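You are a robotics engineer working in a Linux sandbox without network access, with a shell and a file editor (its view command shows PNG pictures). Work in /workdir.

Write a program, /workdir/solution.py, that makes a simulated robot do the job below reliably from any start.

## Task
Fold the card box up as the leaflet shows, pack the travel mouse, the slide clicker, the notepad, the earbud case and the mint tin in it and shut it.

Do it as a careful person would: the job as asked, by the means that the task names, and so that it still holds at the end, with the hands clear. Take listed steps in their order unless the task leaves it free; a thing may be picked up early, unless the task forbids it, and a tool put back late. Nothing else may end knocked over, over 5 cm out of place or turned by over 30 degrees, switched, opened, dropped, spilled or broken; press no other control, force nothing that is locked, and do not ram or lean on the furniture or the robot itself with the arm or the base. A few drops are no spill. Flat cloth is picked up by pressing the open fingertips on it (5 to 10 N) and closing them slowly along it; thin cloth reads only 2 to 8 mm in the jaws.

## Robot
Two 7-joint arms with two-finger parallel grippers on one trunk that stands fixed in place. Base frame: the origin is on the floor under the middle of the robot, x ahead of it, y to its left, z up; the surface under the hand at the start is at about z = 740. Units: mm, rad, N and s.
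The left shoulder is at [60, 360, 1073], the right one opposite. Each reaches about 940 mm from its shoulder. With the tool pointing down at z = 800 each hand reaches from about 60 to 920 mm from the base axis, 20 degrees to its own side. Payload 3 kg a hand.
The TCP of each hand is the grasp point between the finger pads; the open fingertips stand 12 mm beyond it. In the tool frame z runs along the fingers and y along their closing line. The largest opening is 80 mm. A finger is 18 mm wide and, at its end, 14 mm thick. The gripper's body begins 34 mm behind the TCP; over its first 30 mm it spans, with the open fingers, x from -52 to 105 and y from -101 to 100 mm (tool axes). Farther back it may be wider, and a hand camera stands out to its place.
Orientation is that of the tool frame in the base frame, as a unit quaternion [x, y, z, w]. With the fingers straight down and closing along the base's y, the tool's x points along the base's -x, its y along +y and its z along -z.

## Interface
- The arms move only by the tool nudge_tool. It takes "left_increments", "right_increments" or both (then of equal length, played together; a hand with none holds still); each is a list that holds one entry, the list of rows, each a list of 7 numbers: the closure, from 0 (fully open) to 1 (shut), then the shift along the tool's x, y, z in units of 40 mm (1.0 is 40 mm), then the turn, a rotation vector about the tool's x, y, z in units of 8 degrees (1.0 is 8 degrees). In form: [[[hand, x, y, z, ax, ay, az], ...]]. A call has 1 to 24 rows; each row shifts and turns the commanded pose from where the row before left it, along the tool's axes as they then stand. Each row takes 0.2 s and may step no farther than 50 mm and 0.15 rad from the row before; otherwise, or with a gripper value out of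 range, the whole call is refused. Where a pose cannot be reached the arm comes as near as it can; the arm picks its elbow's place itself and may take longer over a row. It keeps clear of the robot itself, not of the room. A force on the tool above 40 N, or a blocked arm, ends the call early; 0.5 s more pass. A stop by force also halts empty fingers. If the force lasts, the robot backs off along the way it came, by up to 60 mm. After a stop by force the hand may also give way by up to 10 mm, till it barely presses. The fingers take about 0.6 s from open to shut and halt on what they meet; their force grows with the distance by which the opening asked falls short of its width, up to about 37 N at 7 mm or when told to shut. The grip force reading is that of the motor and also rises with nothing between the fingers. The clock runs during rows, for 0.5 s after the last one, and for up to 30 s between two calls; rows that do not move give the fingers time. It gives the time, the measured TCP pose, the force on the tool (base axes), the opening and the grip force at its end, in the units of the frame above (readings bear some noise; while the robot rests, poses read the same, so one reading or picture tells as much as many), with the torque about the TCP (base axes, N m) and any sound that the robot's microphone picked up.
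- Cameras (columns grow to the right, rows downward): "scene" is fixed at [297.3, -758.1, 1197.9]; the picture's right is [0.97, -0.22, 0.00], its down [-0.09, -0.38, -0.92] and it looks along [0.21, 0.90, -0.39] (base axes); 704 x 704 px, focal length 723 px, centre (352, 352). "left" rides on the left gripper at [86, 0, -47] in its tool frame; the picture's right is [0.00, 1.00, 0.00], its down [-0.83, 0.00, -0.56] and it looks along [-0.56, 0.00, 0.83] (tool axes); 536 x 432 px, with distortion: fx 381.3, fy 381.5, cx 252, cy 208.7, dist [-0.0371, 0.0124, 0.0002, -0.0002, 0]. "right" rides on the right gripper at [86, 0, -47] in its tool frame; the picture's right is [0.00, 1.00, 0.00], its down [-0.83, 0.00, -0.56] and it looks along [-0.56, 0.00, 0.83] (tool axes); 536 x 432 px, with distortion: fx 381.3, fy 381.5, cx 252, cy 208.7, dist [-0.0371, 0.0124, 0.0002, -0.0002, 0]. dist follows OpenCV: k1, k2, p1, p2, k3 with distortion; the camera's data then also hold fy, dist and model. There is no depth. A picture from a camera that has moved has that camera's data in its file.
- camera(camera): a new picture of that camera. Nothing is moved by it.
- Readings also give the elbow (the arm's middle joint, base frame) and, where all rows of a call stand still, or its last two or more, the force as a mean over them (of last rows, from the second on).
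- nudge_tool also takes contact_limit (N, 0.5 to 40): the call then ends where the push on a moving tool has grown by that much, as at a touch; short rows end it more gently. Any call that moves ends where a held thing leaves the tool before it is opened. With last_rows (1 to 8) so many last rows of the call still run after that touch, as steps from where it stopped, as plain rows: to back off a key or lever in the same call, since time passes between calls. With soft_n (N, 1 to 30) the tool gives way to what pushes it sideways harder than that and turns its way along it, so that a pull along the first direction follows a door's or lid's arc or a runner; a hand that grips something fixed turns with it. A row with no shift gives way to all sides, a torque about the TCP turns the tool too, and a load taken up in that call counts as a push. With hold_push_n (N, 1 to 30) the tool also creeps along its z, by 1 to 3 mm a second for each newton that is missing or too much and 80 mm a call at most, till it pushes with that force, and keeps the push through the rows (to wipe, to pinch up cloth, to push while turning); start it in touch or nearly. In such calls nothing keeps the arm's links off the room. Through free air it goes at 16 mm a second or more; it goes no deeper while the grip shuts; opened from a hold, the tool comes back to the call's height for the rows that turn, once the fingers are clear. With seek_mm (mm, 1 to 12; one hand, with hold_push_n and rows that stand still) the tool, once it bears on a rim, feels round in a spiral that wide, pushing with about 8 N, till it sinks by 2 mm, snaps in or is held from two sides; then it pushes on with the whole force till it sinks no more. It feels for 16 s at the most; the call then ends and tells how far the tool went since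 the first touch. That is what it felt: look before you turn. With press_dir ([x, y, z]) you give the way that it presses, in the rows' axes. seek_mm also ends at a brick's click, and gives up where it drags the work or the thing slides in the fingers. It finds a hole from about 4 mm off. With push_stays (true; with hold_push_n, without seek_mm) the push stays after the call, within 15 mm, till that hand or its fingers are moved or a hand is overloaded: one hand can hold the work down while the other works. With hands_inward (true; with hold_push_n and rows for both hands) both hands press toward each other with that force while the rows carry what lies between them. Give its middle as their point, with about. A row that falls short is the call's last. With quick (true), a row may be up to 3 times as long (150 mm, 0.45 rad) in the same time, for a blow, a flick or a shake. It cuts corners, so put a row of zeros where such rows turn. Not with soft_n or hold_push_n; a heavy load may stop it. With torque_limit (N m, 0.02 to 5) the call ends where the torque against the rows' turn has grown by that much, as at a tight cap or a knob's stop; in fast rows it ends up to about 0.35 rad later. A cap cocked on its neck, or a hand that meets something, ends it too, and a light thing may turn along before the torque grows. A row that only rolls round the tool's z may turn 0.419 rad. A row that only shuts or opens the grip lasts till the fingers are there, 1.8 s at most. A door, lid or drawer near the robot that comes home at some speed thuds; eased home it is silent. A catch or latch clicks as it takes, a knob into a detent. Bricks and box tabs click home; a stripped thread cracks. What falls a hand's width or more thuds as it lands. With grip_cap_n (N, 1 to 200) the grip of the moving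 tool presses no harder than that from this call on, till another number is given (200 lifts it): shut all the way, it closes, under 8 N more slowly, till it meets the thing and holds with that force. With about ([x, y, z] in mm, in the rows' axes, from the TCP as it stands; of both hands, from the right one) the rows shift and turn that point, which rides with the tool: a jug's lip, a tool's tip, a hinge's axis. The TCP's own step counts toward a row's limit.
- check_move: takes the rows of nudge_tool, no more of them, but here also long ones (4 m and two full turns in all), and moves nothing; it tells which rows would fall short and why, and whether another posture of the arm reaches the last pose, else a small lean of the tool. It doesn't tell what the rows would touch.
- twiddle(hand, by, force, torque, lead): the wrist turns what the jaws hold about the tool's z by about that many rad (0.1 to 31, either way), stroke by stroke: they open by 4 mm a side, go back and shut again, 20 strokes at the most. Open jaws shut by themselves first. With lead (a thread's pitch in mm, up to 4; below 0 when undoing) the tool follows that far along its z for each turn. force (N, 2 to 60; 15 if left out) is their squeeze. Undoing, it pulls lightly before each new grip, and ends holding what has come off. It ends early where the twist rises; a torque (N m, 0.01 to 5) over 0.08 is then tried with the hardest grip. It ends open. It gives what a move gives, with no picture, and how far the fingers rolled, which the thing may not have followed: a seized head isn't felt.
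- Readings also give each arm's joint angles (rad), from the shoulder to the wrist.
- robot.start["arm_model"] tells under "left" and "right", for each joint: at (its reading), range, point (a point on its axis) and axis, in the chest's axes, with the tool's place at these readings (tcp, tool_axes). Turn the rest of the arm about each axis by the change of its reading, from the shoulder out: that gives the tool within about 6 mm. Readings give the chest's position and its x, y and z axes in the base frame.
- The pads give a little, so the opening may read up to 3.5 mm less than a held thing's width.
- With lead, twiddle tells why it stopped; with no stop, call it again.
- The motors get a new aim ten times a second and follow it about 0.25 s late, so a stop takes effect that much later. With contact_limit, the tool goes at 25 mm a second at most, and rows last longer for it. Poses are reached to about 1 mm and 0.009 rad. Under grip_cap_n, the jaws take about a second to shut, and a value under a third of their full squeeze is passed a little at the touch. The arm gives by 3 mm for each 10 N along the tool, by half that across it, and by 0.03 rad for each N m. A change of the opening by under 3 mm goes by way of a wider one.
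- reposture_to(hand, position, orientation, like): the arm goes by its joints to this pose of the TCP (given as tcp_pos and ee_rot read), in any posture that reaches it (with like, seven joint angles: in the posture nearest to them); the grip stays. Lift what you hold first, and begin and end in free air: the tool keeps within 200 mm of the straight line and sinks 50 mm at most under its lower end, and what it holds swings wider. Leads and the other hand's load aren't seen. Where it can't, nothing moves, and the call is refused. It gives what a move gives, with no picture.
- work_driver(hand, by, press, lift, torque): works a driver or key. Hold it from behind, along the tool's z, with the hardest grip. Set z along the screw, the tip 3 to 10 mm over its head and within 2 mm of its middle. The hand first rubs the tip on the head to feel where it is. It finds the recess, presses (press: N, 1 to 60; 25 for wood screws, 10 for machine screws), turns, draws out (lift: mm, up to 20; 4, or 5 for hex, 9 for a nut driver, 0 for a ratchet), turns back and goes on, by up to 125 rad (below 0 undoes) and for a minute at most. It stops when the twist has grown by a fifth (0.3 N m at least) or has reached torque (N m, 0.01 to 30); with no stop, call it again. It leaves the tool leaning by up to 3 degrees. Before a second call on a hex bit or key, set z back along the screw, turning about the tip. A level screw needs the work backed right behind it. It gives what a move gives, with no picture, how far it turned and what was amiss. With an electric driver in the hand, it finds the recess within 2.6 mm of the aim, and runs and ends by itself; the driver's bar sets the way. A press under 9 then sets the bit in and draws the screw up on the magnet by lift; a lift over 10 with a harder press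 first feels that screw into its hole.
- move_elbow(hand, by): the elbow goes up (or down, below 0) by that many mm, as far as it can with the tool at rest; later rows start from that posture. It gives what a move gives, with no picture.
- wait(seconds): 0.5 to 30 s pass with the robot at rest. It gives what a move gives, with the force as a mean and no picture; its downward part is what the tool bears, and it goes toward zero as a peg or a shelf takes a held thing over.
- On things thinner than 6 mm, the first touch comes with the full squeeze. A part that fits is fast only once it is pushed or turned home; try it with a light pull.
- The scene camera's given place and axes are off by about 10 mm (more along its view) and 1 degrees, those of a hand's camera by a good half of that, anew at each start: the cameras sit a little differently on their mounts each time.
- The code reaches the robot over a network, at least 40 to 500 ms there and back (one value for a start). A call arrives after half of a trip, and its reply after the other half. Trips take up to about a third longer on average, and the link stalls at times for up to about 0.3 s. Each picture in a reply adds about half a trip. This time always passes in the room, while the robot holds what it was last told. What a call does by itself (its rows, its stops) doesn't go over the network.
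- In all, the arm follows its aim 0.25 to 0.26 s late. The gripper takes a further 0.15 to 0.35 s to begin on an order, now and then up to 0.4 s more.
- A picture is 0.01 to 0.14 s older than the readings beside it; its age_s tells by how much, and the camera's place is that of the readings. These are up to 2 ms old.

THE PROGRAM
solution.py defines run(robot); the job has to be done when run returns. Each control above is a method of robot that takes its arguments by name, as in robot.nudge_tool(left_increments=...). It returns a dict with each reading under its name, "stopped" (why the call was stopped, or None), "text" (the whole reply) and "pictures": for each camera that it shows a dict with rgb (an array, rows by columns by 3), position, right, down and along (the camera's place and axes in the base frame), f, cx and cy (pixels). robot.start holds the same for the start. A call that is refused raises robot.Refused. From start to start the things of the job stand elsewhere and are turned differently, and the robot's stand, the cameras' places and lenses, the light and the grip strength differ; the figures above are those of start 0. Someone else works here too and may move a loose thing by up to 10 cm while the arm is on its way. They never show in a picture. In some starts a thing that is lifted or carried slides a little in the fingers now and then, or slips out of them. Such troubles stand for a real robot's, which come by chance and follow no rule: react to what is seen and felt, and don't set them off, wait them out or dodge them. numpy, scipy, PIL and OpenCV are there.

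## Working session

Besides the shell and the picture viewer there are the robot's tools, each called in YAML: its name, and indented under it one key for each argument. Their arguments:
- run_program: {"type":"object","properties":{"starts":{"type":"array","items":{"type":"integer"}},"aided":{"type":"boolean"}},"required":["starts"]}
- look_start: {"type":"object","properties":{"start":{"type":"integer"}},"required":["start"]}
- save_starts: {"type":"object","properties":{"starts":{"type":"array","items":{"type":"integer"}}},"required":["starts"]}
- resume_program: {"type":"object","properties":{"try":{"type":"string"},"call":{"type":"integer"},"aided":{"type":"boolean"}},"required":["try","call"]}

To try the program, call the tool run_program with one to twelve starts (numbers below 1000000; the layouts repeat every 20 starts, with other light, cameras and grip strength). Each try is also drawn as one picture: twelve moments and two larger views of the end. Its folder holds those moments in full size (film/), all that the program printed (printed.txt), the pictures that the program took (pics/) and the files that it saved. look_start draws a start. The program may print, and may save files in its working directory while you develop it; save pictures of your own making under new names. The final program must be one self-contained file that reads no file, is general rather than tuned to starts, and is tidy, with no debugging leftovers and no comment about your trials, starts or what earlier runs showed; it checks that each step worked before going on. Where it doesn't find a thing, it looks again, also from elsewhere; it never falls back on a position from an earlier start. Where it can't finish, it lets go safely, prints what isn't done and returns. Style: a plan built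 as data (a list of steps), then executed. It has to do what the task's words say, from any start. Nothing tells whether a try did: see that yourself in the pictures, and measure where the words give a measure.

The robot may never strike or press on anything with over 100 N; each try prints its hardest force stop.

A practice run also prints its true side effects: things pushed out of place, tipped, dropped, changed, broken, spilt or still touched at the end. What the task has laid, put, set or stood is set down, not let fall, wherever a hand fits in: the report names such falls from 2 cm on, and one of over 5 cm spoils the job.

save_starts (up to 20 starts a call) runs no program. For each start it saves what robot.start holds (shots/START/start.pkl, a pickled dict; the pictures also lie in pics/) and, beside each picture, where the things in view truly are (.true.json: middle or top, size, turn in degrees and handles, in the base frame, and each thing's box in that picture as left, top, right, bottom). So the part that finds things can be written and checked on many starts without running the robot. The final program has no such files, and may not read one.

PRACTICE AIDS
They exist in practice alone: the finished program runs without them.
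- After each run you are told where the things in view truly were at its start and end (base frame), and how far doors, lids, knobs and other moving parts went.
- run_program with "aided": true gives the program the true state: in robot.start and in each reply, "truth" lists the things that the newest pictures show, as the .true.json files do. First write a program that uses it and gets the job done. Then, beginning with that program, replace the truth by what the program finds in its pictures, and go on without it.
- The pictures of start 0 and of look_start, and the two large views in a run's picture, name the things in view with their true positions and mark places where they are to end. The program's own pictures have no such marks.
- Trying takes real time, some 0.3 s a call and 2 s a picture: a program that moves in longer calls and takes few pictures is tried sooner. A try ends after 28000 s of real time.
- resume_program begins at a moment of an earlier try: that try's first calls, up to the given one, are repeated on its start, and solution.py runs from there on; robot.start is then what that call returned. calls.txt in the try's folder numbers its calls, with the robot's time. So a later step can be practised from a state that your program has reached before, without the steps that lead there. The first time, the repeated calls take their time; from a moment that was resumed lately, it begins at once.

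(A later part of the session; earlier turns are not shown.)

View /workdir/pics/t.png

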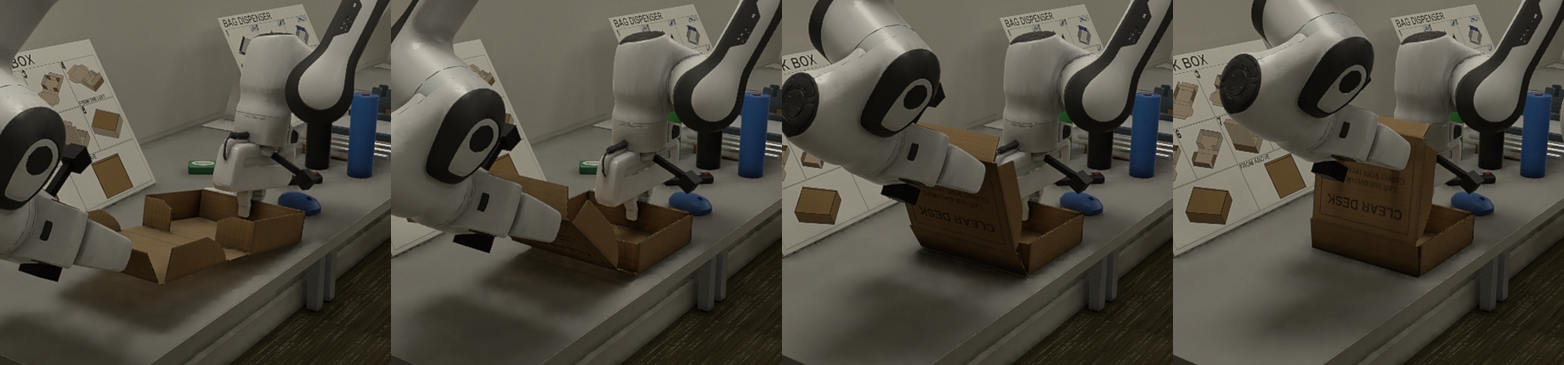

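```bash
cd /workdir; cat dev/m.py; echo ------------; cat dev/e.py; cat dev/p.sh
```

```text
import numpy as np
from scipy.spatial.transform import Rotation as Rot
from PIL import Image
np.set_printoptions(precision=1,suppress=True,linewidth=200)
HANDS=('left','right'); UP=np.array([0,0,1.])
def R_of(q): return Rot.from_quat(q).as_matrix()
def unit(v):
    v=np.array(v,float); return v/np.linalg.norm(v)
def frame(z,x):
    z=unit(z); x=np.array(x,float); x=unit(x-z*(x@z))
    return np.column_stack([x,np.cross(z,x),z])
def rot(axis,deg): return Rot.from_rotvec(unit(axis)*np.radians(deg)).as_matrix()
def sind(a): return np.sin(np.radians(a))
def cosd(a): return np.cos(np.radians(a))
def v3(v): return np.array([v[0],v[1],0.])
class Stop(Exception): pass
class Rig:
    def __init__(s,robot):
        s.r=robot; s.last=robot.start; s.T={}; s.note(robot.start)
        s.arm={h:Arm(s,h) for h in HANDS}
    def note(s,r):
        for t in r.get('truth') or []: s.T[t['name'].replace('card box ','')]=t
    def call(s,name,**k):
        s.last=getattr(s.r,name)(**k); s.note(s.last); return s.last
    def shot(s,c):
        r=s.r.camera(camera=c); s.note(r); return r['pictures'][c]
    def fix(s):
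        bx=s.T['card box']; s.yaw=bx['yaw']; s.Rb=rot(UP,s.yaw); s.o=np.array([*bx['centre'][:2],740.])
    def W(s,p): return s.o+s.Rb@np.array(p,float)
    def L(s,p): return s.Rb.T@(np.array(p)-s.o)
    def ang(s,n): return s.T[n]['now'] if n in s.T else None
    def angles(s,tag=''):
        b=s.T['card box']
        print('   BOX',tag,'t=%.0f'%s.last['t'],b['centre'],b['yaw'],b['tilt'],{k:t['now'] for k,t in s.T.items() if 'now' in t and abs(t['now'])>1})
    def extra(s):
        return ' | '.join(l for l in s.last['text'].split('\n') if not l.startswith(('t:','left_','right_','chest','stopped in','stops so')) and 'joints allow' not in l)[:160]
class Arm:
    def __init__(s,rig,h):
        s.b=rig; s.h=h; s.gap_aim=80 if s.gap>78 else (0 if rig.last[h+'_grip_force']>5 else s.gap); s.sync()
    pos=property(lambda s:np.array(s.b.last[s.h+'_tcp_pos']))
    ori=property(lambda s:R_of(s.b.last[s.h+'_ee_rot']))
    gap=property(lambda s:s.b.last[s.h+'_finger_gap'])
    F=property(lambda s:np.array(s.b.last.get(s.h+'_mean force',s.b.last[s.h+'_ft_force'])))
    M=property(lambda s:np.array(s.b.last[s.h+'_wrist_torque']))
    q=property(lambda s:np.array(s.b.last[s.h+'_joint angles']))
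    def sync(s): s.p,s.R=s.pos,s.ori
    def rows(s,way,step,ang):
        p0,R0=s.p,s.R; rows=[]
        for w in way:
            p,R=np.array(w[0],float),w[1]
            if len(w)>2: s.gap_aim=w[2]
            rv=Rot.from_matrix(R0.T@R).as_rotvec()
            n=int(max(1,np.ceil(np.linalg.norm(p-p0)/step),np.ceil(np.linalg.norm(rv)/ang))); Rc=R0
            for i in range(n):
                rows.append([float(v) for v in [1-s.gap_aim/80,*(Rc.T@((p-p0)/n)/40),*(rv/n/np.radians(8))]])
                Rc=Rc@Rot.from_rotvec(rv/n).as_matrix()
            p0,R0=p,R
        return rows
    def go(s,way,gap=None,step=45,ang=0.14,rest=0,ok=False,again=3,**kw):
        if gap is not None: s.gap_aim=gap
        rows=s.rows(way,step,ang)+[[1-s.gap_aim/80,0,0,0,0,0,0]]*rest
        for i in range(0,len(rows),24):
            r=s.b.call('nudge_tool',**{s.h+'_increments':[rows[i:i+24]]},**kw)
            if r['stopped']: break
        s.p,s.R=np.array(way[-1][0],float),way[-1][1]
        if r['stopped'] or s.b.extra(): print('  !',s.h,(r['stopped'] or '')[:70],s.b.extra(),'err',s.pos-s.p)
        if r['stopped'] and 'left the tool' in r['stopped'] and again:
            s.sync(); k=int(np.argmin([np.linalg.norm(np.array(w[0])-s.p) for w in way]))
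            return s.go(way[min(k+1,len(way)-1):],gap,step,ang,rest,ok,again-1,**kw)
        if r['stopped'] or 'out of reach' in r['text']:
            s.sync()
            if not ok: raise Stop
        return r['stopped']
    def grip(s,gap,rest=0,**kw): return s.go([(s.p,s.R)],gap,rest=rest,**kw)
    def shift(s,d,**kw): return s.go([(s.p+np.array(d,float),s.R)],**kw)
    def travel(s,p,R,gap=None,z=860):
        """Up, across while turning the short way that the wrist allows, down."""
        s.sync(); p=np.array(p,float); top=max(z,p[2]); a=np.array([*s.p[:2],max(s.p[2],top)]); c=np.array([*p[:2],top])
        sh=np.array([60,360 if s.h=='left' else -360]); sg=1 if s.h=='left' else -1
        def head(p,R):
            az=np.degrees(np.arctan2(p[1]-sh[1],p[0]-sh[0])); hd=np.degrees(np.arctan2(-R[1,0],-R[0,0]))
            q7=(sg*(hd-az)+45+180)%360-180-45
            return az+sg*q7
        h0,h1=head(s.p,s.R),head(p,R); down=lambda h:rot(UP,h)@frame([0,0,-1],[-1,0,0])
        t0=Rot.from_matrix(down(h0).T@s.R).as_rotvec(); t1=Rot.from_matrix(down(h1).T@R).as_rotvec()
        n=int(max(1,np.ceil(abs(h1-h0)/30)))
        way=[(a,s.R,s.gap_aim)] if a[2]-s.p[2]>3 else []
        g=s.gap_aim if gap is None else gap
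        way+=[(a+(c-a)*u,down(h0+(h1-h0)*u)@Rot.from_rotvec(t0+(t1-t0)*u).as_matrix(),g) for u in np.linspace(0,1,n+1)[1:]]
        if top-p[2]>1: way.append((p,R,g))
        s.go(way); s.sync()
    def park(s):
        s.travel([420,480,1000] if s.h=='left' else [400,-250,1020],frame([0,0,-1],[-1,0,0]),80)
class Crease:
    def __init__(s,b,name,H,out,cam,length):
        s.b=b; s.name=name; s.H=v3(H); s.out=v3(out); s.cam=v3(cam); s.len=length; s.ax=np.cross(s.out,UP)
    def at(s,x,z,tau): return (s.b.W(s.H+s.out*x+UP*z), s.b.Rb@rot(s.ax,tau)@frame([0,0,-1],s.cam))
    def on(s,r,phi,tau,pen=0): return s.at(r*cosd(phi),1.5+r*sind(phi)-pen,tau)
    def ledge(s,x,z,tau,g): return s.at(x-cosd(tau)*g/2+6*sind(tau),z-sind(tau)*g/2-6*cosd(tau),tau)
    def st(s,a,tag):
        b=s.b; o=b.Rb@s.out; t=b.T.get(s.name); p=b.L(a.pos)-s.H
        pv=(b.L(t['pivot'])-s.H) if t else np.zeros(3); y=a.ori[:,1]*np.sign(a.ori[:,1]@o)
        tip=b.L(a.pos+12.2*a.ori[:,2]+y*a.gap/2)-s.H
        print('  %s %-6s phi %s gap %.1f grip %.0f F %.1f %.1f M %.2f tau %.1f tcp %.1f %.1f otip %.1f %.2f piv %.1f %.0f'%(s.name,tag,b.ang(s.name),a.gap,b.last[a.h+'_grip_force'],a.F@o,a.F[2],a.M@(b.Rb@s.ax),np.degrees(np.arcsin(y[2])),p@s.out,p[2],tip@s.out,tip[2],pv@s.out,pv[2]))
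def pin(a,at,cam,pen=11,lean=0):
    b=a.b; R=b.Rb@rot(np.cross(v3(cam),UP),lean)@frame([0,0,-1],v3(cam)); p=b.W([*at,3])-R[:,2]*12
    a.travel(p+UP*30,R,80); a.go([(p+UP*4,R)]); a.go([(p-UP*pen,R)],step=2.5,rest=2); print('  pin',a.F)
def ear(a,sx,sy,flip,top=150,hold=2,r=44,z=36):
    b=a.b; name=('left ' if sx<0 else 'right ')+('front' if sy<0 else 'back')+' ear'; side=('left' if sx<0 else 'right')+' side'
    def at(psi):
        e=np.array([-sx*sind(psi),sy*cosd(psi),0])
        return (b.W(np.array([sx*97.5,sy*79.8,z])+e*r),b.Rb@frame([0,0,-1],e*flip))
    def st(tag): print('  ',name,tag,b.ang(name),'side',b.ang(side),'F',b.Rb.T@a.F,'Mz',a.M[2],'gap',a.gap,'box',b.L(b.T['card box']['centre']),b.T['card box']['yaw'],'q7 %.2f'%a.q[6])
    p,R=at(-5); a.travel(p+UP*40,R,40); b.shot(a.h); a.go([(p,R)],step=15); a.grip(0,grip_cap_n=200); st('held')
    a.go([at(f) for f in np.linspace(-5,120,17)[1:]],rest=1); st('120')
    a.go([at(f) for f in np.linspace(120,top,5)[1:]],rest=1); st('top')
    if hold: b.call('wait',seconds=hold)
    a.go([at(f) for f in np.linspace(top,90,9)[1:]],rest=1); st('back')
    a.grip(30); st('open'); a.shift(UP*40); st('SET')
def slide(a,x,y,cam=(0,-1)):
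    b=a.b; pin(a,(0,0),cam,pen=4); b.fix()
    d=np.array([x,y,740])-b.o; a.go([(a.p+d*u,a.R) for u in (.04,.12,.88,.96,1)],step=8,rest=1); a.shift(UP*30); b.fix()
def hook(a,c,x,z0,z1,tau=-17):
    """Bring the top of the outer pad under the flap's edge and lift it."""
    a.travel(*c.ledge(x+14,z0+45,tau,80),80)
    a.go([c.ledge(x+14,z0,tau,80)],step=15); c.st(a,'beside')
    a.go([c.ledge(x-7,z0,tau,80),c.ledge(x-7,z1,tau,80)],step=8); c.st(a,'hooked')
def clasp(a,c):
    a.grip(0,grip_cap_n=200); c.st(a,'clasp')
    if a.gap<1.2: raise Stop
def seat(a,c,tau=-17):
    """Lower the held flap until its crease bears on the table; returns the grasp's distance from the crease."""
    b=a.b; a.sync(); a.go([(a.p-UP*45,a.R)],step=5,contact_limit=7,ok=True); c.st(a,'seat')
    r=(b.L(a.pos)[2]-1.5)/cosd(tau); p=b.L(a.pos)-c.H; b.o=b.o+b.Rb@c.out*(p@c.out-r*cosd(90+tau))
    return r
def raise_flap(a,c,r,top=105,tau=-17):
    b=a.b
    a.go([c.on(r,f,f-90,5) for f in np.linspace(90+tau,top,6)],rest=1); c.st(a,'raised')
    b.call('wait',seconds=2)
    a.go([c.on(r,90,0,-2)]); a.grip(50); b.o=b.o-b.Rb@c.out*13; c.st(a,'open')
def fold(a,c,f0=53,top=148,hold=3,over=14,t0=-28):
    """Take the raised flap by its edge, turn it over and press it down."""
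    b=a.b; E=np.array([c.len*cosd(f0),1.5+c.len*sind(f0)]); u=np.array([-sind(t0),cosd(t0)]); y=np.array([cosd(t0),sind(t0)])
    t=E+u*(12.2-over)-y*3
    a.go([(a.p+UP*20,a.R,50),(*c.at(*(t+u*16),t0),50),(*c.at(*(t+u*16),t0),32),c.at(*t,t0)],step=10,rest=1); c.st(a,'about')
    a.grip(0); c.st(a,'shut')
    a.shift(UP*12); r=seat(a,c,t0); print('   r',r)
    tmax=np.degrees(np.arctan2(r+34,101)-np.arcsin(4/np.hypot(r+34,101)))
    a.go([c.on(r,f,f-90,np.interp(f,[66,100],[3,8])) for f in np.linspace(90+t0,90+tmax,11)[1:]],rest=1); c.st(a,'over')
    a.grip(0,1,grip_cap_n=12)
    tau=lambda f:tmax-(f-90-tmax)*0.45
    for f in np.linspace(90+tmax,top,4)[1:]:
        a.go([c.on(r,f,tau(f),10)],step=3,rest=2); c.st(a,'top%d'%f)
    if hold: b.call('wait',seconds=hold)
    a.go([c.on(r,f,min(tau(f),f-90),np.interp(f,[100,top],[0,8])) for f in np.linspace(top,92,9)[1:]],rest=1,ok=True); c.st(a,'back')
    a.grip(30,grip_cap_n=200); c.st(a,'SET')
def hold_wall(a,c,r):
    p,R=c.on(r,90,0)
    if np.linalg.norm(a.pos-p)>60: a.travel(p+UP*45,R,30)
    else: a.go([(a.p+UP*15,a.R),(p+UP*15,R)],30)
    a.sync(); a.go([(p,R)],30,step=15); a.grip(0,grip_cap_n=200)
    a.held=(a.b.L(a.p),a.b.Rb.T@a.R)
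def carry(a,x=None,y=None,yaw=None,axis=(1,0,0),pivot=(0,0,0),tilts=(0,)):
    """Move the box that this hand holds: along the table, or tipped about a line."""
    b=a.b; p,R=a.held; o,y0=b.o.copy(),b.yaw; way=[]; pivot=np.array(pivot,float)
    if x is not None:
        for u in np.linspace(0,1,7)[1:]:
            b.o=o+(np.array([x,y,740])-o)*u; b.yaw=y0+(yaw-y0)*u; b.Rb=rot(UP,b.yaw); way.append((b.W(p),b.Rb@R))
    for t in tilts:
        Q=rot(axis,t); way.append((b.W(pivot+Q@(p-pivot)),b.Rb@Q@R))
    a.go(way,step=15,ang=0.07,rest=1)
class Tilted:
    """The box frame turned about a line."""
    def __init__(s,b,axis,pivot,deg): s.b=b; s.Q=rot(axis,deg); s.pv=np.array(pivot,float); s.Rb=b.Rb@s.Q
    def W(s,p): return s.b.W(s.pv+s.Q@(np.array(p,float)-s.pv))
def chain(theta,psi):
    """Place of the inner wall's crease (outward, up), from the front crease."""
    m=(theta+psi)/2
    return np.array([49.9*cosd(theta)+6*cosd(m),1.5+49.9*sind(theta)+6*sind(m)])
def fst(a,tag):
    b=a.b; p=b.L(a.pos); t=b.T['card box']
    print('   front',tag,[b.ang(n) for n in ('front wall','wall top','inner wall')],'ears',b.ang('left front ear'),b.ang('right front ear'),'sides',b.ang('left side'),b.ang('right side'),'back',b.ang('back wall'),'F',b.Rb.T@a.F,'gap',a.gap,'tcp',p,'box',b.L(t['centre']),t['yaw'],t['tilt'],b.extra())
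def roll_in(a,X=0,r=32):
    b=a.b; g=Crease(b,'front wall',(X,-81.5),(0,-1),(-1,0),50)
    def pose(theta,psi,tau,gap=None,pen=0,slack=1,lift=0):
        off=1.5-pen+max(0,14*sind(180+tau-psi))
        c=chain(theta,psi)+r*np.array([cosd(psi),sind(psi)])+off*np.array([sind(psi),-cosd(psi)])
        if gap is None: gap=(1.5+slack-c[0])/cosd(tau)
        t=c+np.array([cosd(tau),sind(tau)])*gap/2+np.array([-sind(tau),cosd(tau)])*12.2
        return (*g.at(t[0],t[1]+lift,tau),float(gap))
    p=pose(50,95,-10,62,-14,lift=45); a.travel(*p); a.go([pose(50,95,-10,62,-14)],step=15); fst(a,'before')
    a.go([pose(*k,62) for k in ((50,95,-10),(61,115,-15),(72,135,-20))],step=10,rest=1); fst(a,'135')
    a.go([pose(*k,62) for k in ((82,155,-25),(85,168,-25))],step=10,rest=1); fst(a,'168')
    a.go([pose(90,180,-25)],step=5,rest=2); fst(a,'180')
    a.go([pose(90,200,-22)],step=5,rest=2); fst(a,'200'); b.shot('scene')
    a.go([pose(90,220,-15)],step=5,rest=2); fst(a,'220')
    a.go([pose(90,238,-8)],step=5,rest=2); fst(a,'238')
    a.go([pose(90,254,0)],step=5,rest=2); fst(a,'254'); b.shot('scene')
    a.go([pose(90,270,0,slack=0)[:2]],0,step=5,rest=3); fst(a,'270')
    a.grip(36); fst(a,'open'); a.shift(UP*60); b.shot('scene'); fst(a,'free')
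def hold_front(a,X=0):
    b=a.b; p,R=b.W([X,-78.5,38]),b.Rb@frame([0,0,-1],[-1,0,0])
    a.travel(p+UP*45,R,40); a.go([(p,R)],step=15); a.grip(0,grip_cap_n=200); a.held=(b.L(a.p),b.Rb.T@a.R)
def lid_pose(b,beta,lam,s,tilt,off=0):
    al=beta+lam; d=np.array([0,cosd(al),sind(al)]); n=np.array([0,-sind(al),cosd(al)])
    c=np.array([0,81.3+49.2*cosd(beta),1.5+49.2*sind(beta)])+d*s-n*(1.5+off)
    z=np.array([0,-sind(tilt),-cosd(tilt)]); x=np.array([0,-cosd(tilt),sind(tilt)])
    return (b.W(c-12.2*z-8.5*np.tanh(8*(n@x))*x),b.Rb@frame(z,x))
def lst(a,tag):
    b=a.b; t=b.T['card box']
    print('   lid',tag,[b.ang(n) for n in ('back wall','lid','lid flap','left lid wing','right lid wing')],'ears',b.ang('left back ear'),b.ang('right back ear'),'top',b.ang('wall top'),'F',b.Rb.T@a.F,'tcp',b.L(a.pos),'box',b.L(t['centre']),t['yaw'],t['tilt'],b.extra())
------------
def run(robot):
    b=Rig(robot); L,R=b.arm['left'],b.arm['right']
    try:
        b.shot('scene'); b.fix(); edge=405
        hold_front(R); carry(R,edge+125,100,0); carry(R,pivot=(0,-83,0),tilts=(5,9,13)); b.angles('pitched')
        z=np.array([0,-sind(60),-cosd(60)]); Rl=frame(z,[0,-1,0]); tip=lambda y,h:(b.W([0,y,h])-12.2*z,Rl)
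        L.travel(*tip(300,100),80); b.shot('left'); b.shot('scene'); print(b.L(b.T['lid flap']['pivot']))
        L.go([tip(300,36),tip(262,36)],step=15); lst(L,'under')
        L.go([tip(262,48)],step=15); carry(R,pivot=(0,-83,0),tilts=(8,4,0)); lst(L,'lowered')
        for al in ((25,35,45),(55,65,75),(85,95,105)):
            L.go([lid_pose(b,a*.6,a*.4,np.interp(a,[25,60],[140,128]),60) for a in al],step=20,rest=1); lst(L,al[-1]); b.shot('scene')
    except Stop: b.angles('STOP')
#!/bin/bash
d=$(ls -d runs/* | sort | tail -1); echo $d; cut -c1-${1:-230} $d/printed.txt; tail -1 $d/calls.txt
```

View /workdir/runs/039_start10/film.png

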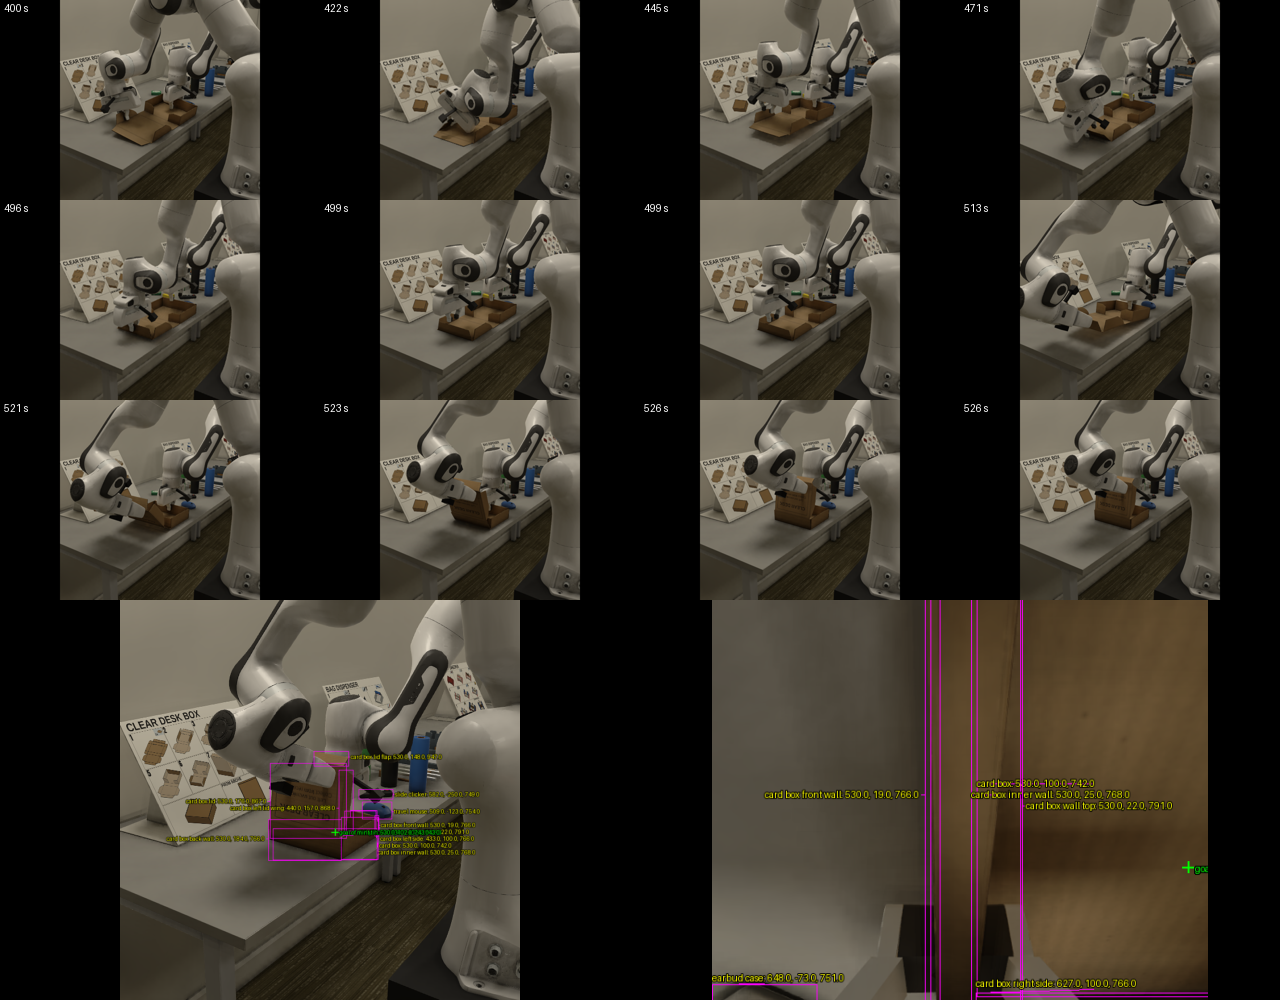

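View /workdir/pics/leaf.png

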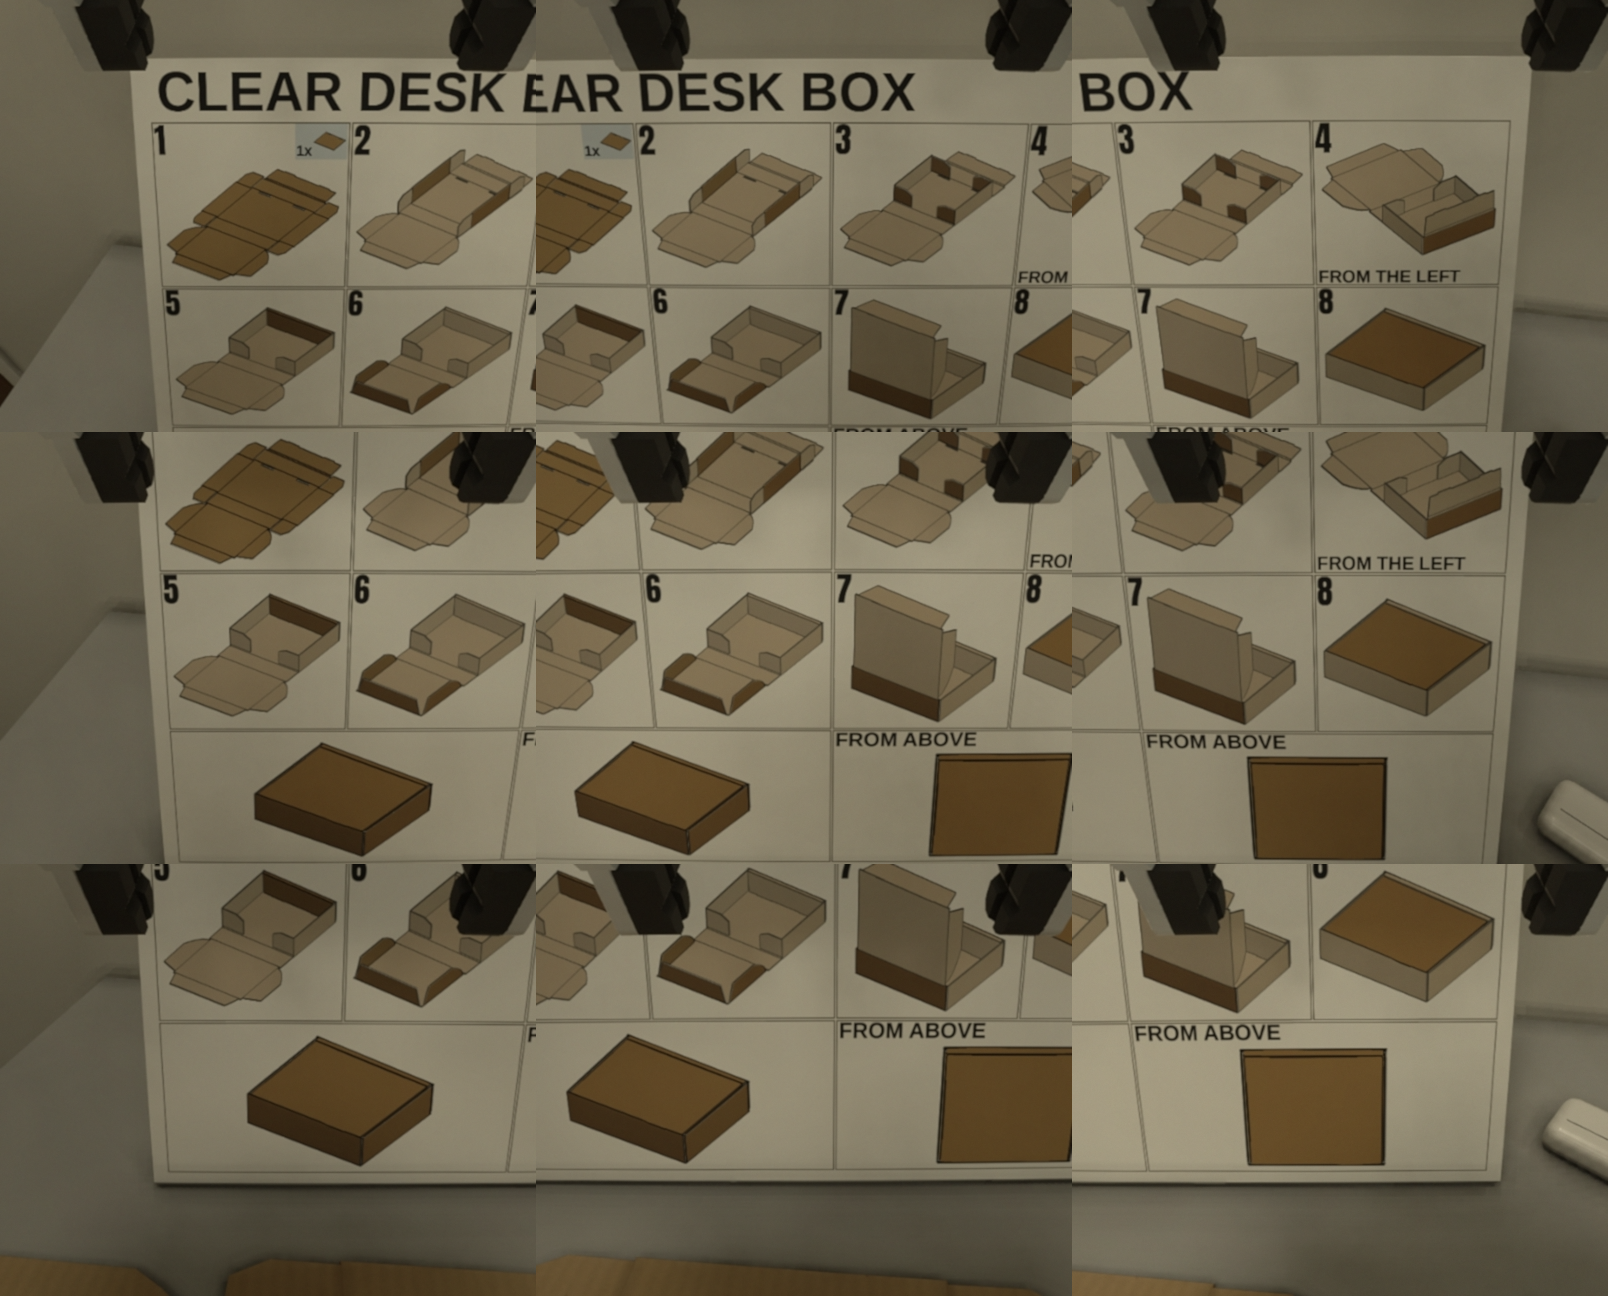

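```bash
cd /workdir; dev/p.sh; ls runs/039_start10/; tail -25 runs/039_start10/calls.txt | cut -c1-200; cat shots/10/pics/000_scene.true.json | head -c 6000
```

```text
runs/039_start10
   BOX pitched t=508 [529.0, 99.0, 759.0] 0.0 12 {'wall top': 79.8, 'inner wall': 100.6, 'lid flap': 87.5, 'front wall': 89.6, 'right side': 89.0, 'left side': 89.0, 'right lid wing': 82.9, 'left lid wing': 95.6, 'back wall': -1.7
[ -3. 278.  65.]
   lid under [-2.4, -1.7, 70.6, 95.6, 82.9] ears 82.2 82.1 top 79.8 F [-0.3 -0.4  0.2] tcp [  0.  273.1  42. ] box [-1. -2. 18.] 0.0 12 
   lid lowered [11.1, 8.8, 70.7, 95.6, 82.9] ears 82.2 82.1 top 79.8 F [ 0.   0.5 -0.3] tcp [ -0.3 273.4  54.5] box [0. 1. 2.] 0.0 1 
   lid 45 [28.0, 14.5, 70.9, 95.6, 82.9] ears 82.2 82.1 top 79.8 F [ 0.4  1.5 -0.2] tcp [  0.7 236.1 116.4] box [0. 1. 3.] 0.0 1 
   lid 75 [57.0, 12.0, 71.1, 95.6, 82.9] ears 82.2 82.1 top 79.8 F [-0.5  0.2 -0.5] tcp [  0.6 166.5 158.8] box [0. 1. 3.] 0.0 1 
   lid 105 [86.5, 10.3, 71.2, 95.6, 82.9] ears 82.2 89.3 top 79.6 F [0.3 0.4 0.3] tcp [  0.   87.4 169. ] box [0. 0. 2.] 0.0 0 
298 525.5 s camera
calls.txt
film
film.png
pics
printed.txt
solution.py
274 484.1 s nudge_tool
275 492.9 s wait
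276 494.6 s nudge_tool
277 496.3 s nudge_tool
278 497.7 s nudge_tool
279 498.6 s nudge_tool
280 498.8 s camera
281 499.2 s camera
282 501.1 s nudge_tool
283 502.6 s nudge_tool
284 504.1 s nudge_tool
285 506.5 s nudge_tool
286 508.2 s nudge_tool
287 512.5 s nudge_tool
288 512.8 s camera
289 513.2 s camera
290 515.7 s nudge_tool
291 516.6 s nudge_tool
292 518.4 s nudge_tool
293 520.3 s nudge_tool
294 520.5 s camera
295 522.8 s nudge_tool
296 523.0 s camera
297 525.3 s nudge_tool
298 525.5 s camera
{"time_s": 0.0, "things": [{"name": "card box", "centre": [549.0, 168.0, 741.0], "size": [193.0, 163.0, 3.0], "yaw": 8.0, "tilt": 0, "foot_top_z": [740.0, 743.0], "box": [220, 398, 412, 471]}, {"name": "travel mouse", "centre": [509.0, -123.0, 754.0], "size": [54.0, 89.0, 28.0], "yaw": 71.0, "tilt": 0, "foot_top_z": [740.0, 768.0], "box": [426, 355, 478, 385]}, {"name": "card box inside", "top": [548.0, 170.0, 743.0], "size": [166.0, 126.0], "yaw": 8.0}, {"name": "slide clicker", "centre": [582.0, -250.0, 749.0], "size": [32.0, 100.0, 18.0], "yaw": 136.0, "tilt": 0, "foot_top_z": [740.0, 758.0], "box": [418, 333, 480, 350]}, {"name": "notepad", "centre": [680.0, -200.0, 750.0], "size": [50.0, 50.0, 20.0], "yaw": -14.0, "tilt": 0, "foot_top_z": [740.0, 760.0], "box": [361, 325, 403, 349]}, {"name": "earbud case", "centre": [647.0, -71.0, 751.0], "size": [56.0, 44.0, 22.0], "yaw": 41.0, "tilt": 0, "foot_top_z": [740.0, 762.0], "box": [337, 351, 376, 371]}, {"name": "mint tin", "centre": [770.0, -204.0, 749.0], "size": [60.0, 42.0, 19.0], "yaw": 34.0, "tilt": 0, "foot_top_z": [740.0, 759.0], "box": [321, 319, 357, 336]}, {"name": "blue bag roll", "centre": [505.0, -375.0, 822.0], "size": [52.0, 52.0, 164.0], "yaw": -90.0, "tilt": 0, "foot_top_z": [740.0, 904.0], "box": [508, 239, 546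, 341]}, {"name": "black bag roll", "centre": [600.0, -375.0, 822.0], "size": [52.0, 52.0, 164.0], "yaw": -90.0, "tilt": 0, "foot_top_z": [740.0, 904.0], "box": [458, 232, 494, 331]}, {"name": "green bag roll", "centre": [695.0, -375.0, 822.0], "size": [52.0, 52.0, 164.0], "yaw": -90.0, "tilt": 0, "foot_top_z": [740.0, 904.0], "box": [412, 225, 444, 321]}, {"name": "rod", "centre": [600.0, -463.0, 760.0], "size": [12.0, 12.0, 236.0], "yaw": -90.0, "tilt": 90, "foot_top_z": [753.0, 767.0], "box": [441, 292, 557, 319]}, {"name": "card box right side", "centre": [668.0, 185.0, 741.0], "moves": "turns", "axis": [0.14, -0.99, 0.0], "pivot": [644.0, 182.0, 741.0], "now": 0.0, "shut_open": [90.0, 0.0], "box": [189, 393, 282, 440]}, {"name": "card box back wall", "centre": [533.0, 273.0, 741.0], "moves": "turns", "axis": [0.99, 0.14, 0.0], "pivot": [537.0, 249.0, 741.0], "now": -0.0, "shut_open": [90.0, 0.0], "box": [198, 440, 360, 488]}, {"name": "card box front wall", "centre": [564.0, 63.0, 741.0], "moves": "turns", "axis": [-0.99, -0.14, 0.0], "pivot": [560.0, 87.0, 741.0], "now": -0.0, "shut_open": [90.0, 0.0], "box": [284, 387, 426, 423]}, {"name": "card box right back ear", "centre": [653.0, 290.0, 741.0], "handles": [[646.0, 310.0, 741.0]], "moves": "turns", "axis": [0.99, 0.14, 0.0], "pivot": [658.0, 263.0, 741.0], "now": 0.0, "shut_open": [90.0, 0.0], "box": [171, 432, 219, 456]}, {"name": "card box right front ear", "centre": [684.0, 79.0, 741.0], "handles": [[683.0, 56.0, 741.0]], "moves": "turns", "axis": [-0.99, -0.14, 0.0], "pivot": [680.0, 108.0, 741.0], "now": -0.0, "shut_open": [90.0, 0.0], "box": [254, 381, 300, 398]}]}
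```

```bash
cd /workdir; sed -n '/^def run/,$p' runs/038_start10/solution.py; cut -c1-220 runs/038_start10/printed.txt | tail -32
```

```text
def run(robot):
    b=Rig(robot); L,R=b.arm['left'],b.arm['right']
    try:
        b.shot('scene'); b.shot('left'); b.fix(); edge=405
        def prop_take(d):
            L.travel(*d.ledge(d.len+14,110,-20,80),80); b.shot('left')
            L.go([d.ledge(d.len+14,25,-20,80)],step=15); d.st(L,'beside'); b.angles()
            L.go([d.ledge(d.len-9,25,-20,80),d.ledge(d.len-9,34,-20,80)],step=8); d.st(L,'hooked')
            carry(R,pivot=(0,-83,0),tilts=(4,0)); R.grip(70); d.st(L,'lowered'); clasp(L,d); b.angles()
            R.shift(UP*45)
        def rest(d,top,hold):
            r=seat(L,d,-20); print(r); raise_flap(L,d,r,top=92,tau=-20); fold(L,d,f0=47,hold=hold,top=top); b.angles()
            L.shift(UP*45); b.shot('scene'); b.fix()
        rest(Crease(b,'right lid wing',(92.5,215),(1,0),(0,1),40.5),138,2)
        hold_front(R); carry(R,edge+125,50,0); carry(R,pivot=(0,-83,0),tilts=(4,8)); b.angles('pitched')
        d=Crease(b,'lid flap',(0,283),(0,1),(-1,0),40); prop_take(d); rest(d,146,8)
    except Stop: b.angles('STOP')
  right lid wing over   phi 125.1 gap 2.4 grip 35 F -0.6 18.0 M 0.27 tau 34.0 tcp -18.7 30.7 otip -10.8 21.26 piv 1.8 1
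  right lid wing top127 phi 130.5 gap 4.4 grip 14 F -1.8 21.2 M 0.30 tau 31.8 tcp -21.0 28.8 otip -12.7 19.59 piv 1.8 1
  right lid wing top132 phi 134.0 gap 6.4 grip 14 F 0.4 20.5 M 0.37 tau 29.7 tcp -21.9 27.4 otip -13.0 18.40 piv 1.8 1
  right lid wing top138 phi 142.5 gap 9.7 grip 14 F -0.7 21.2 M 0.44 tau 27.5 tcp -25.1 24.6 otip -15.1 16.02 piv 1.8 1
  right lid wing back   phi 91.5 gap 2.8 grip 10 F -0.1 -0.5 M -0.03 tau 1.9 tcp -1.7 36.4 otip 0.2 24.25 piv -0.2 3
  right lid wing SET    phi 83.1 gap 29.9 grip 0 F -0.1 -0.1 M 0.02 tau 1.9 tcp -1.7 36.5 otip 13.7 24.81 piv -0.2 2
   BOX  t=436 [511.0, 44.0, 741.0] 0.0 0 {'right lid wing': 83.1, 'wall top': 82.5, 'inner wall': 96.5, 'front wall': 89.5, 'right side': 89.1, 'right back ear': 82.5, 'left side': 89.1}
   BOX pitched t=445 [531.0, 50.0, 752.0] 0.0 7 {'right lid wing': 83.0, 'wall top': 81.8, 'inner wall': 98.7, 'front wall': 89.6, 'lid': -1.3, 'right side': 89.1, 'right back ear': 82.5, 'left side': 89.1}
  lid flap beside phi 0.3 gap 80.1 grip 0 F -0.4 0.4 M 0.01 tau -20.0 tcp 13.9 33.3 otip 47.3 8.12 piv -1.0 34
   BOX  t=451 [531.0, 50.0, 752.0] 0.0 7 {'right lid wing': 82.9, 'wall top': 81.8, 'inner wall': 98.7, 'front wall': 89.6, 'lid': -1.3, 'right side': 89.1, 'right back ear': 82.5, 'left side': 89.1, 'left lid wing': 95.
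  lid flap hooked phi 0.3 gap 80.1 grip 0 F -0.1 0.5 M -0.03 tau -20.1 tcp -9.1 41.0 otip 24.3 15.75 piv -1.0 34
  lid flap lowered phi 0.3 gap 80.1 grip 0 F -0.3 -0.1 M 0.01 tau -20.1 tcp -9.1 41.0 otip 24.3 15.75 piv -1.0 30
  lid flap clasp  phi 60.1 gap 2.6 grip 35 F -0.2 -0.1 M -0.09 tau -20.4 tcp -9.0 41.0 otip -12.0 29.11 piv -14.0 28
   BOX  t=457 [530.0, 38.0, 741.0] 0.0 0 {'right lid wing': 82.9, 'wall top': 80.5, 'inner wall': 98.6, 'front wall': 89.5, 'lid': 6.4, 'right side': 89.1, 'lid flap': 60.1, 'right back ear': 82.5, 'left side': 89.1, 'le
  ! left stopped in row 7 (left hand): the force on the tool changed by as much  err [-0.2  0.2 21.3]
  lid flap seat   phi 67.9 gap 2.6 grip 35 F 0.2 1.1 M -0.13 tau -20.5 tcp -8.8 17.2 otip -11.9 5.32 piv -14.0 5
16.707591027871867
  lid flap raised phi 91.2 gap 2.6 grip 34 F 0.2 4.8 M -0.30 tau 2.2 tcp -0.4 15.0 otip 1.4 2.86 piv -0.5 1
  lid flap open   phi 50.4 gap 50.3 grip 0 F 0.0 0.1 M -0.02 tau 0.6 tcp 13.5 20.4 otip 38.8 8.45 piv 12.5 1
  lid flap about  phi 50.4 gap 32.4 grip 0 F -0.1 0.0 M 0.00 tau -27.7 tcp 24.3 31.5 otip 33.0 13.17 piv 11.5 1
  lid flap shut   phi 62.3 gap 2.6 grip 34 F 0.1 0.0 M -0.04 tau -27.7 tcp 24.4 31.1 otip 19.9 19.69 piv 9.5 2
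  ! left stopped in row 4 (left hand): the force on the tool changed by as much  err [ 0.9 -0.4 33.5]
  lid flap seat   phi 62.0 gap 2.6 grip 35 F 0.3 -0.1 M -0.05 tau -27.7 tcp 23.5 30.8 otip 19.0 19.39 piv 7.5 2
   r 33.184302485188795
  lid flap over   phi 123.9 gap 2.6 grip 35 F 1.5 24.5 M 0.36 tau 32.4 tcp -17.9 28.9 otip -10.3 19.30 piv 0.6 1
  lid flap top129 phi 137.2 gap 8.4 grip 14 F -0.1 22.9 M 0.44 tau 29.0 tcp -22.5 23.8 otip -12.9 15.16 piv 0.6 1
  lid flap top137 phi 142.0 gap 11.0 grip 14 F 3.6 27.9 M 0.63 tau 25.7 tcp -24.3 22.4 otip -14.1 13.78 piv 0.6 1
  lid flap top146 phi 146.3 gap 13.6 grip 14 F 6.0 34.6 M 0.66 tau 21.9 tcp -25.6 21.6 otip -14.8 12.82 piv 0.6 1
  ! left stopped in row 5 (left hand): the held thing left the tool; the comman  err [  1.  -14.9  -9. ]
  lid flap back   phi 90.1 gap 3.0 grip 11 F -0.2 0.3 M 0.05 tau 2.1 tcp -3.0 34.1 otip -1.1 21.96 piv -2.4 8
  lid flap SET    phi 87.6 gap 30.0 grip 0 F -0.1 0.1 M -0.03 tau 2.2 tcp -3.1 34.1 otip 12.3 22.48 piv -2.4 1
   BOX  t=498 [527.0, 28.0, 742.0] 0.0 0 {'right lid wing': 82.9, 'wall top': 80.4, 'inner wall': 98.6, 'front wall': 89.5, 'right side': 89.0, 'lid flap': 87.6, 'right back ear': 82.5, 'left side': 89.0, 'left lid wing'
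```

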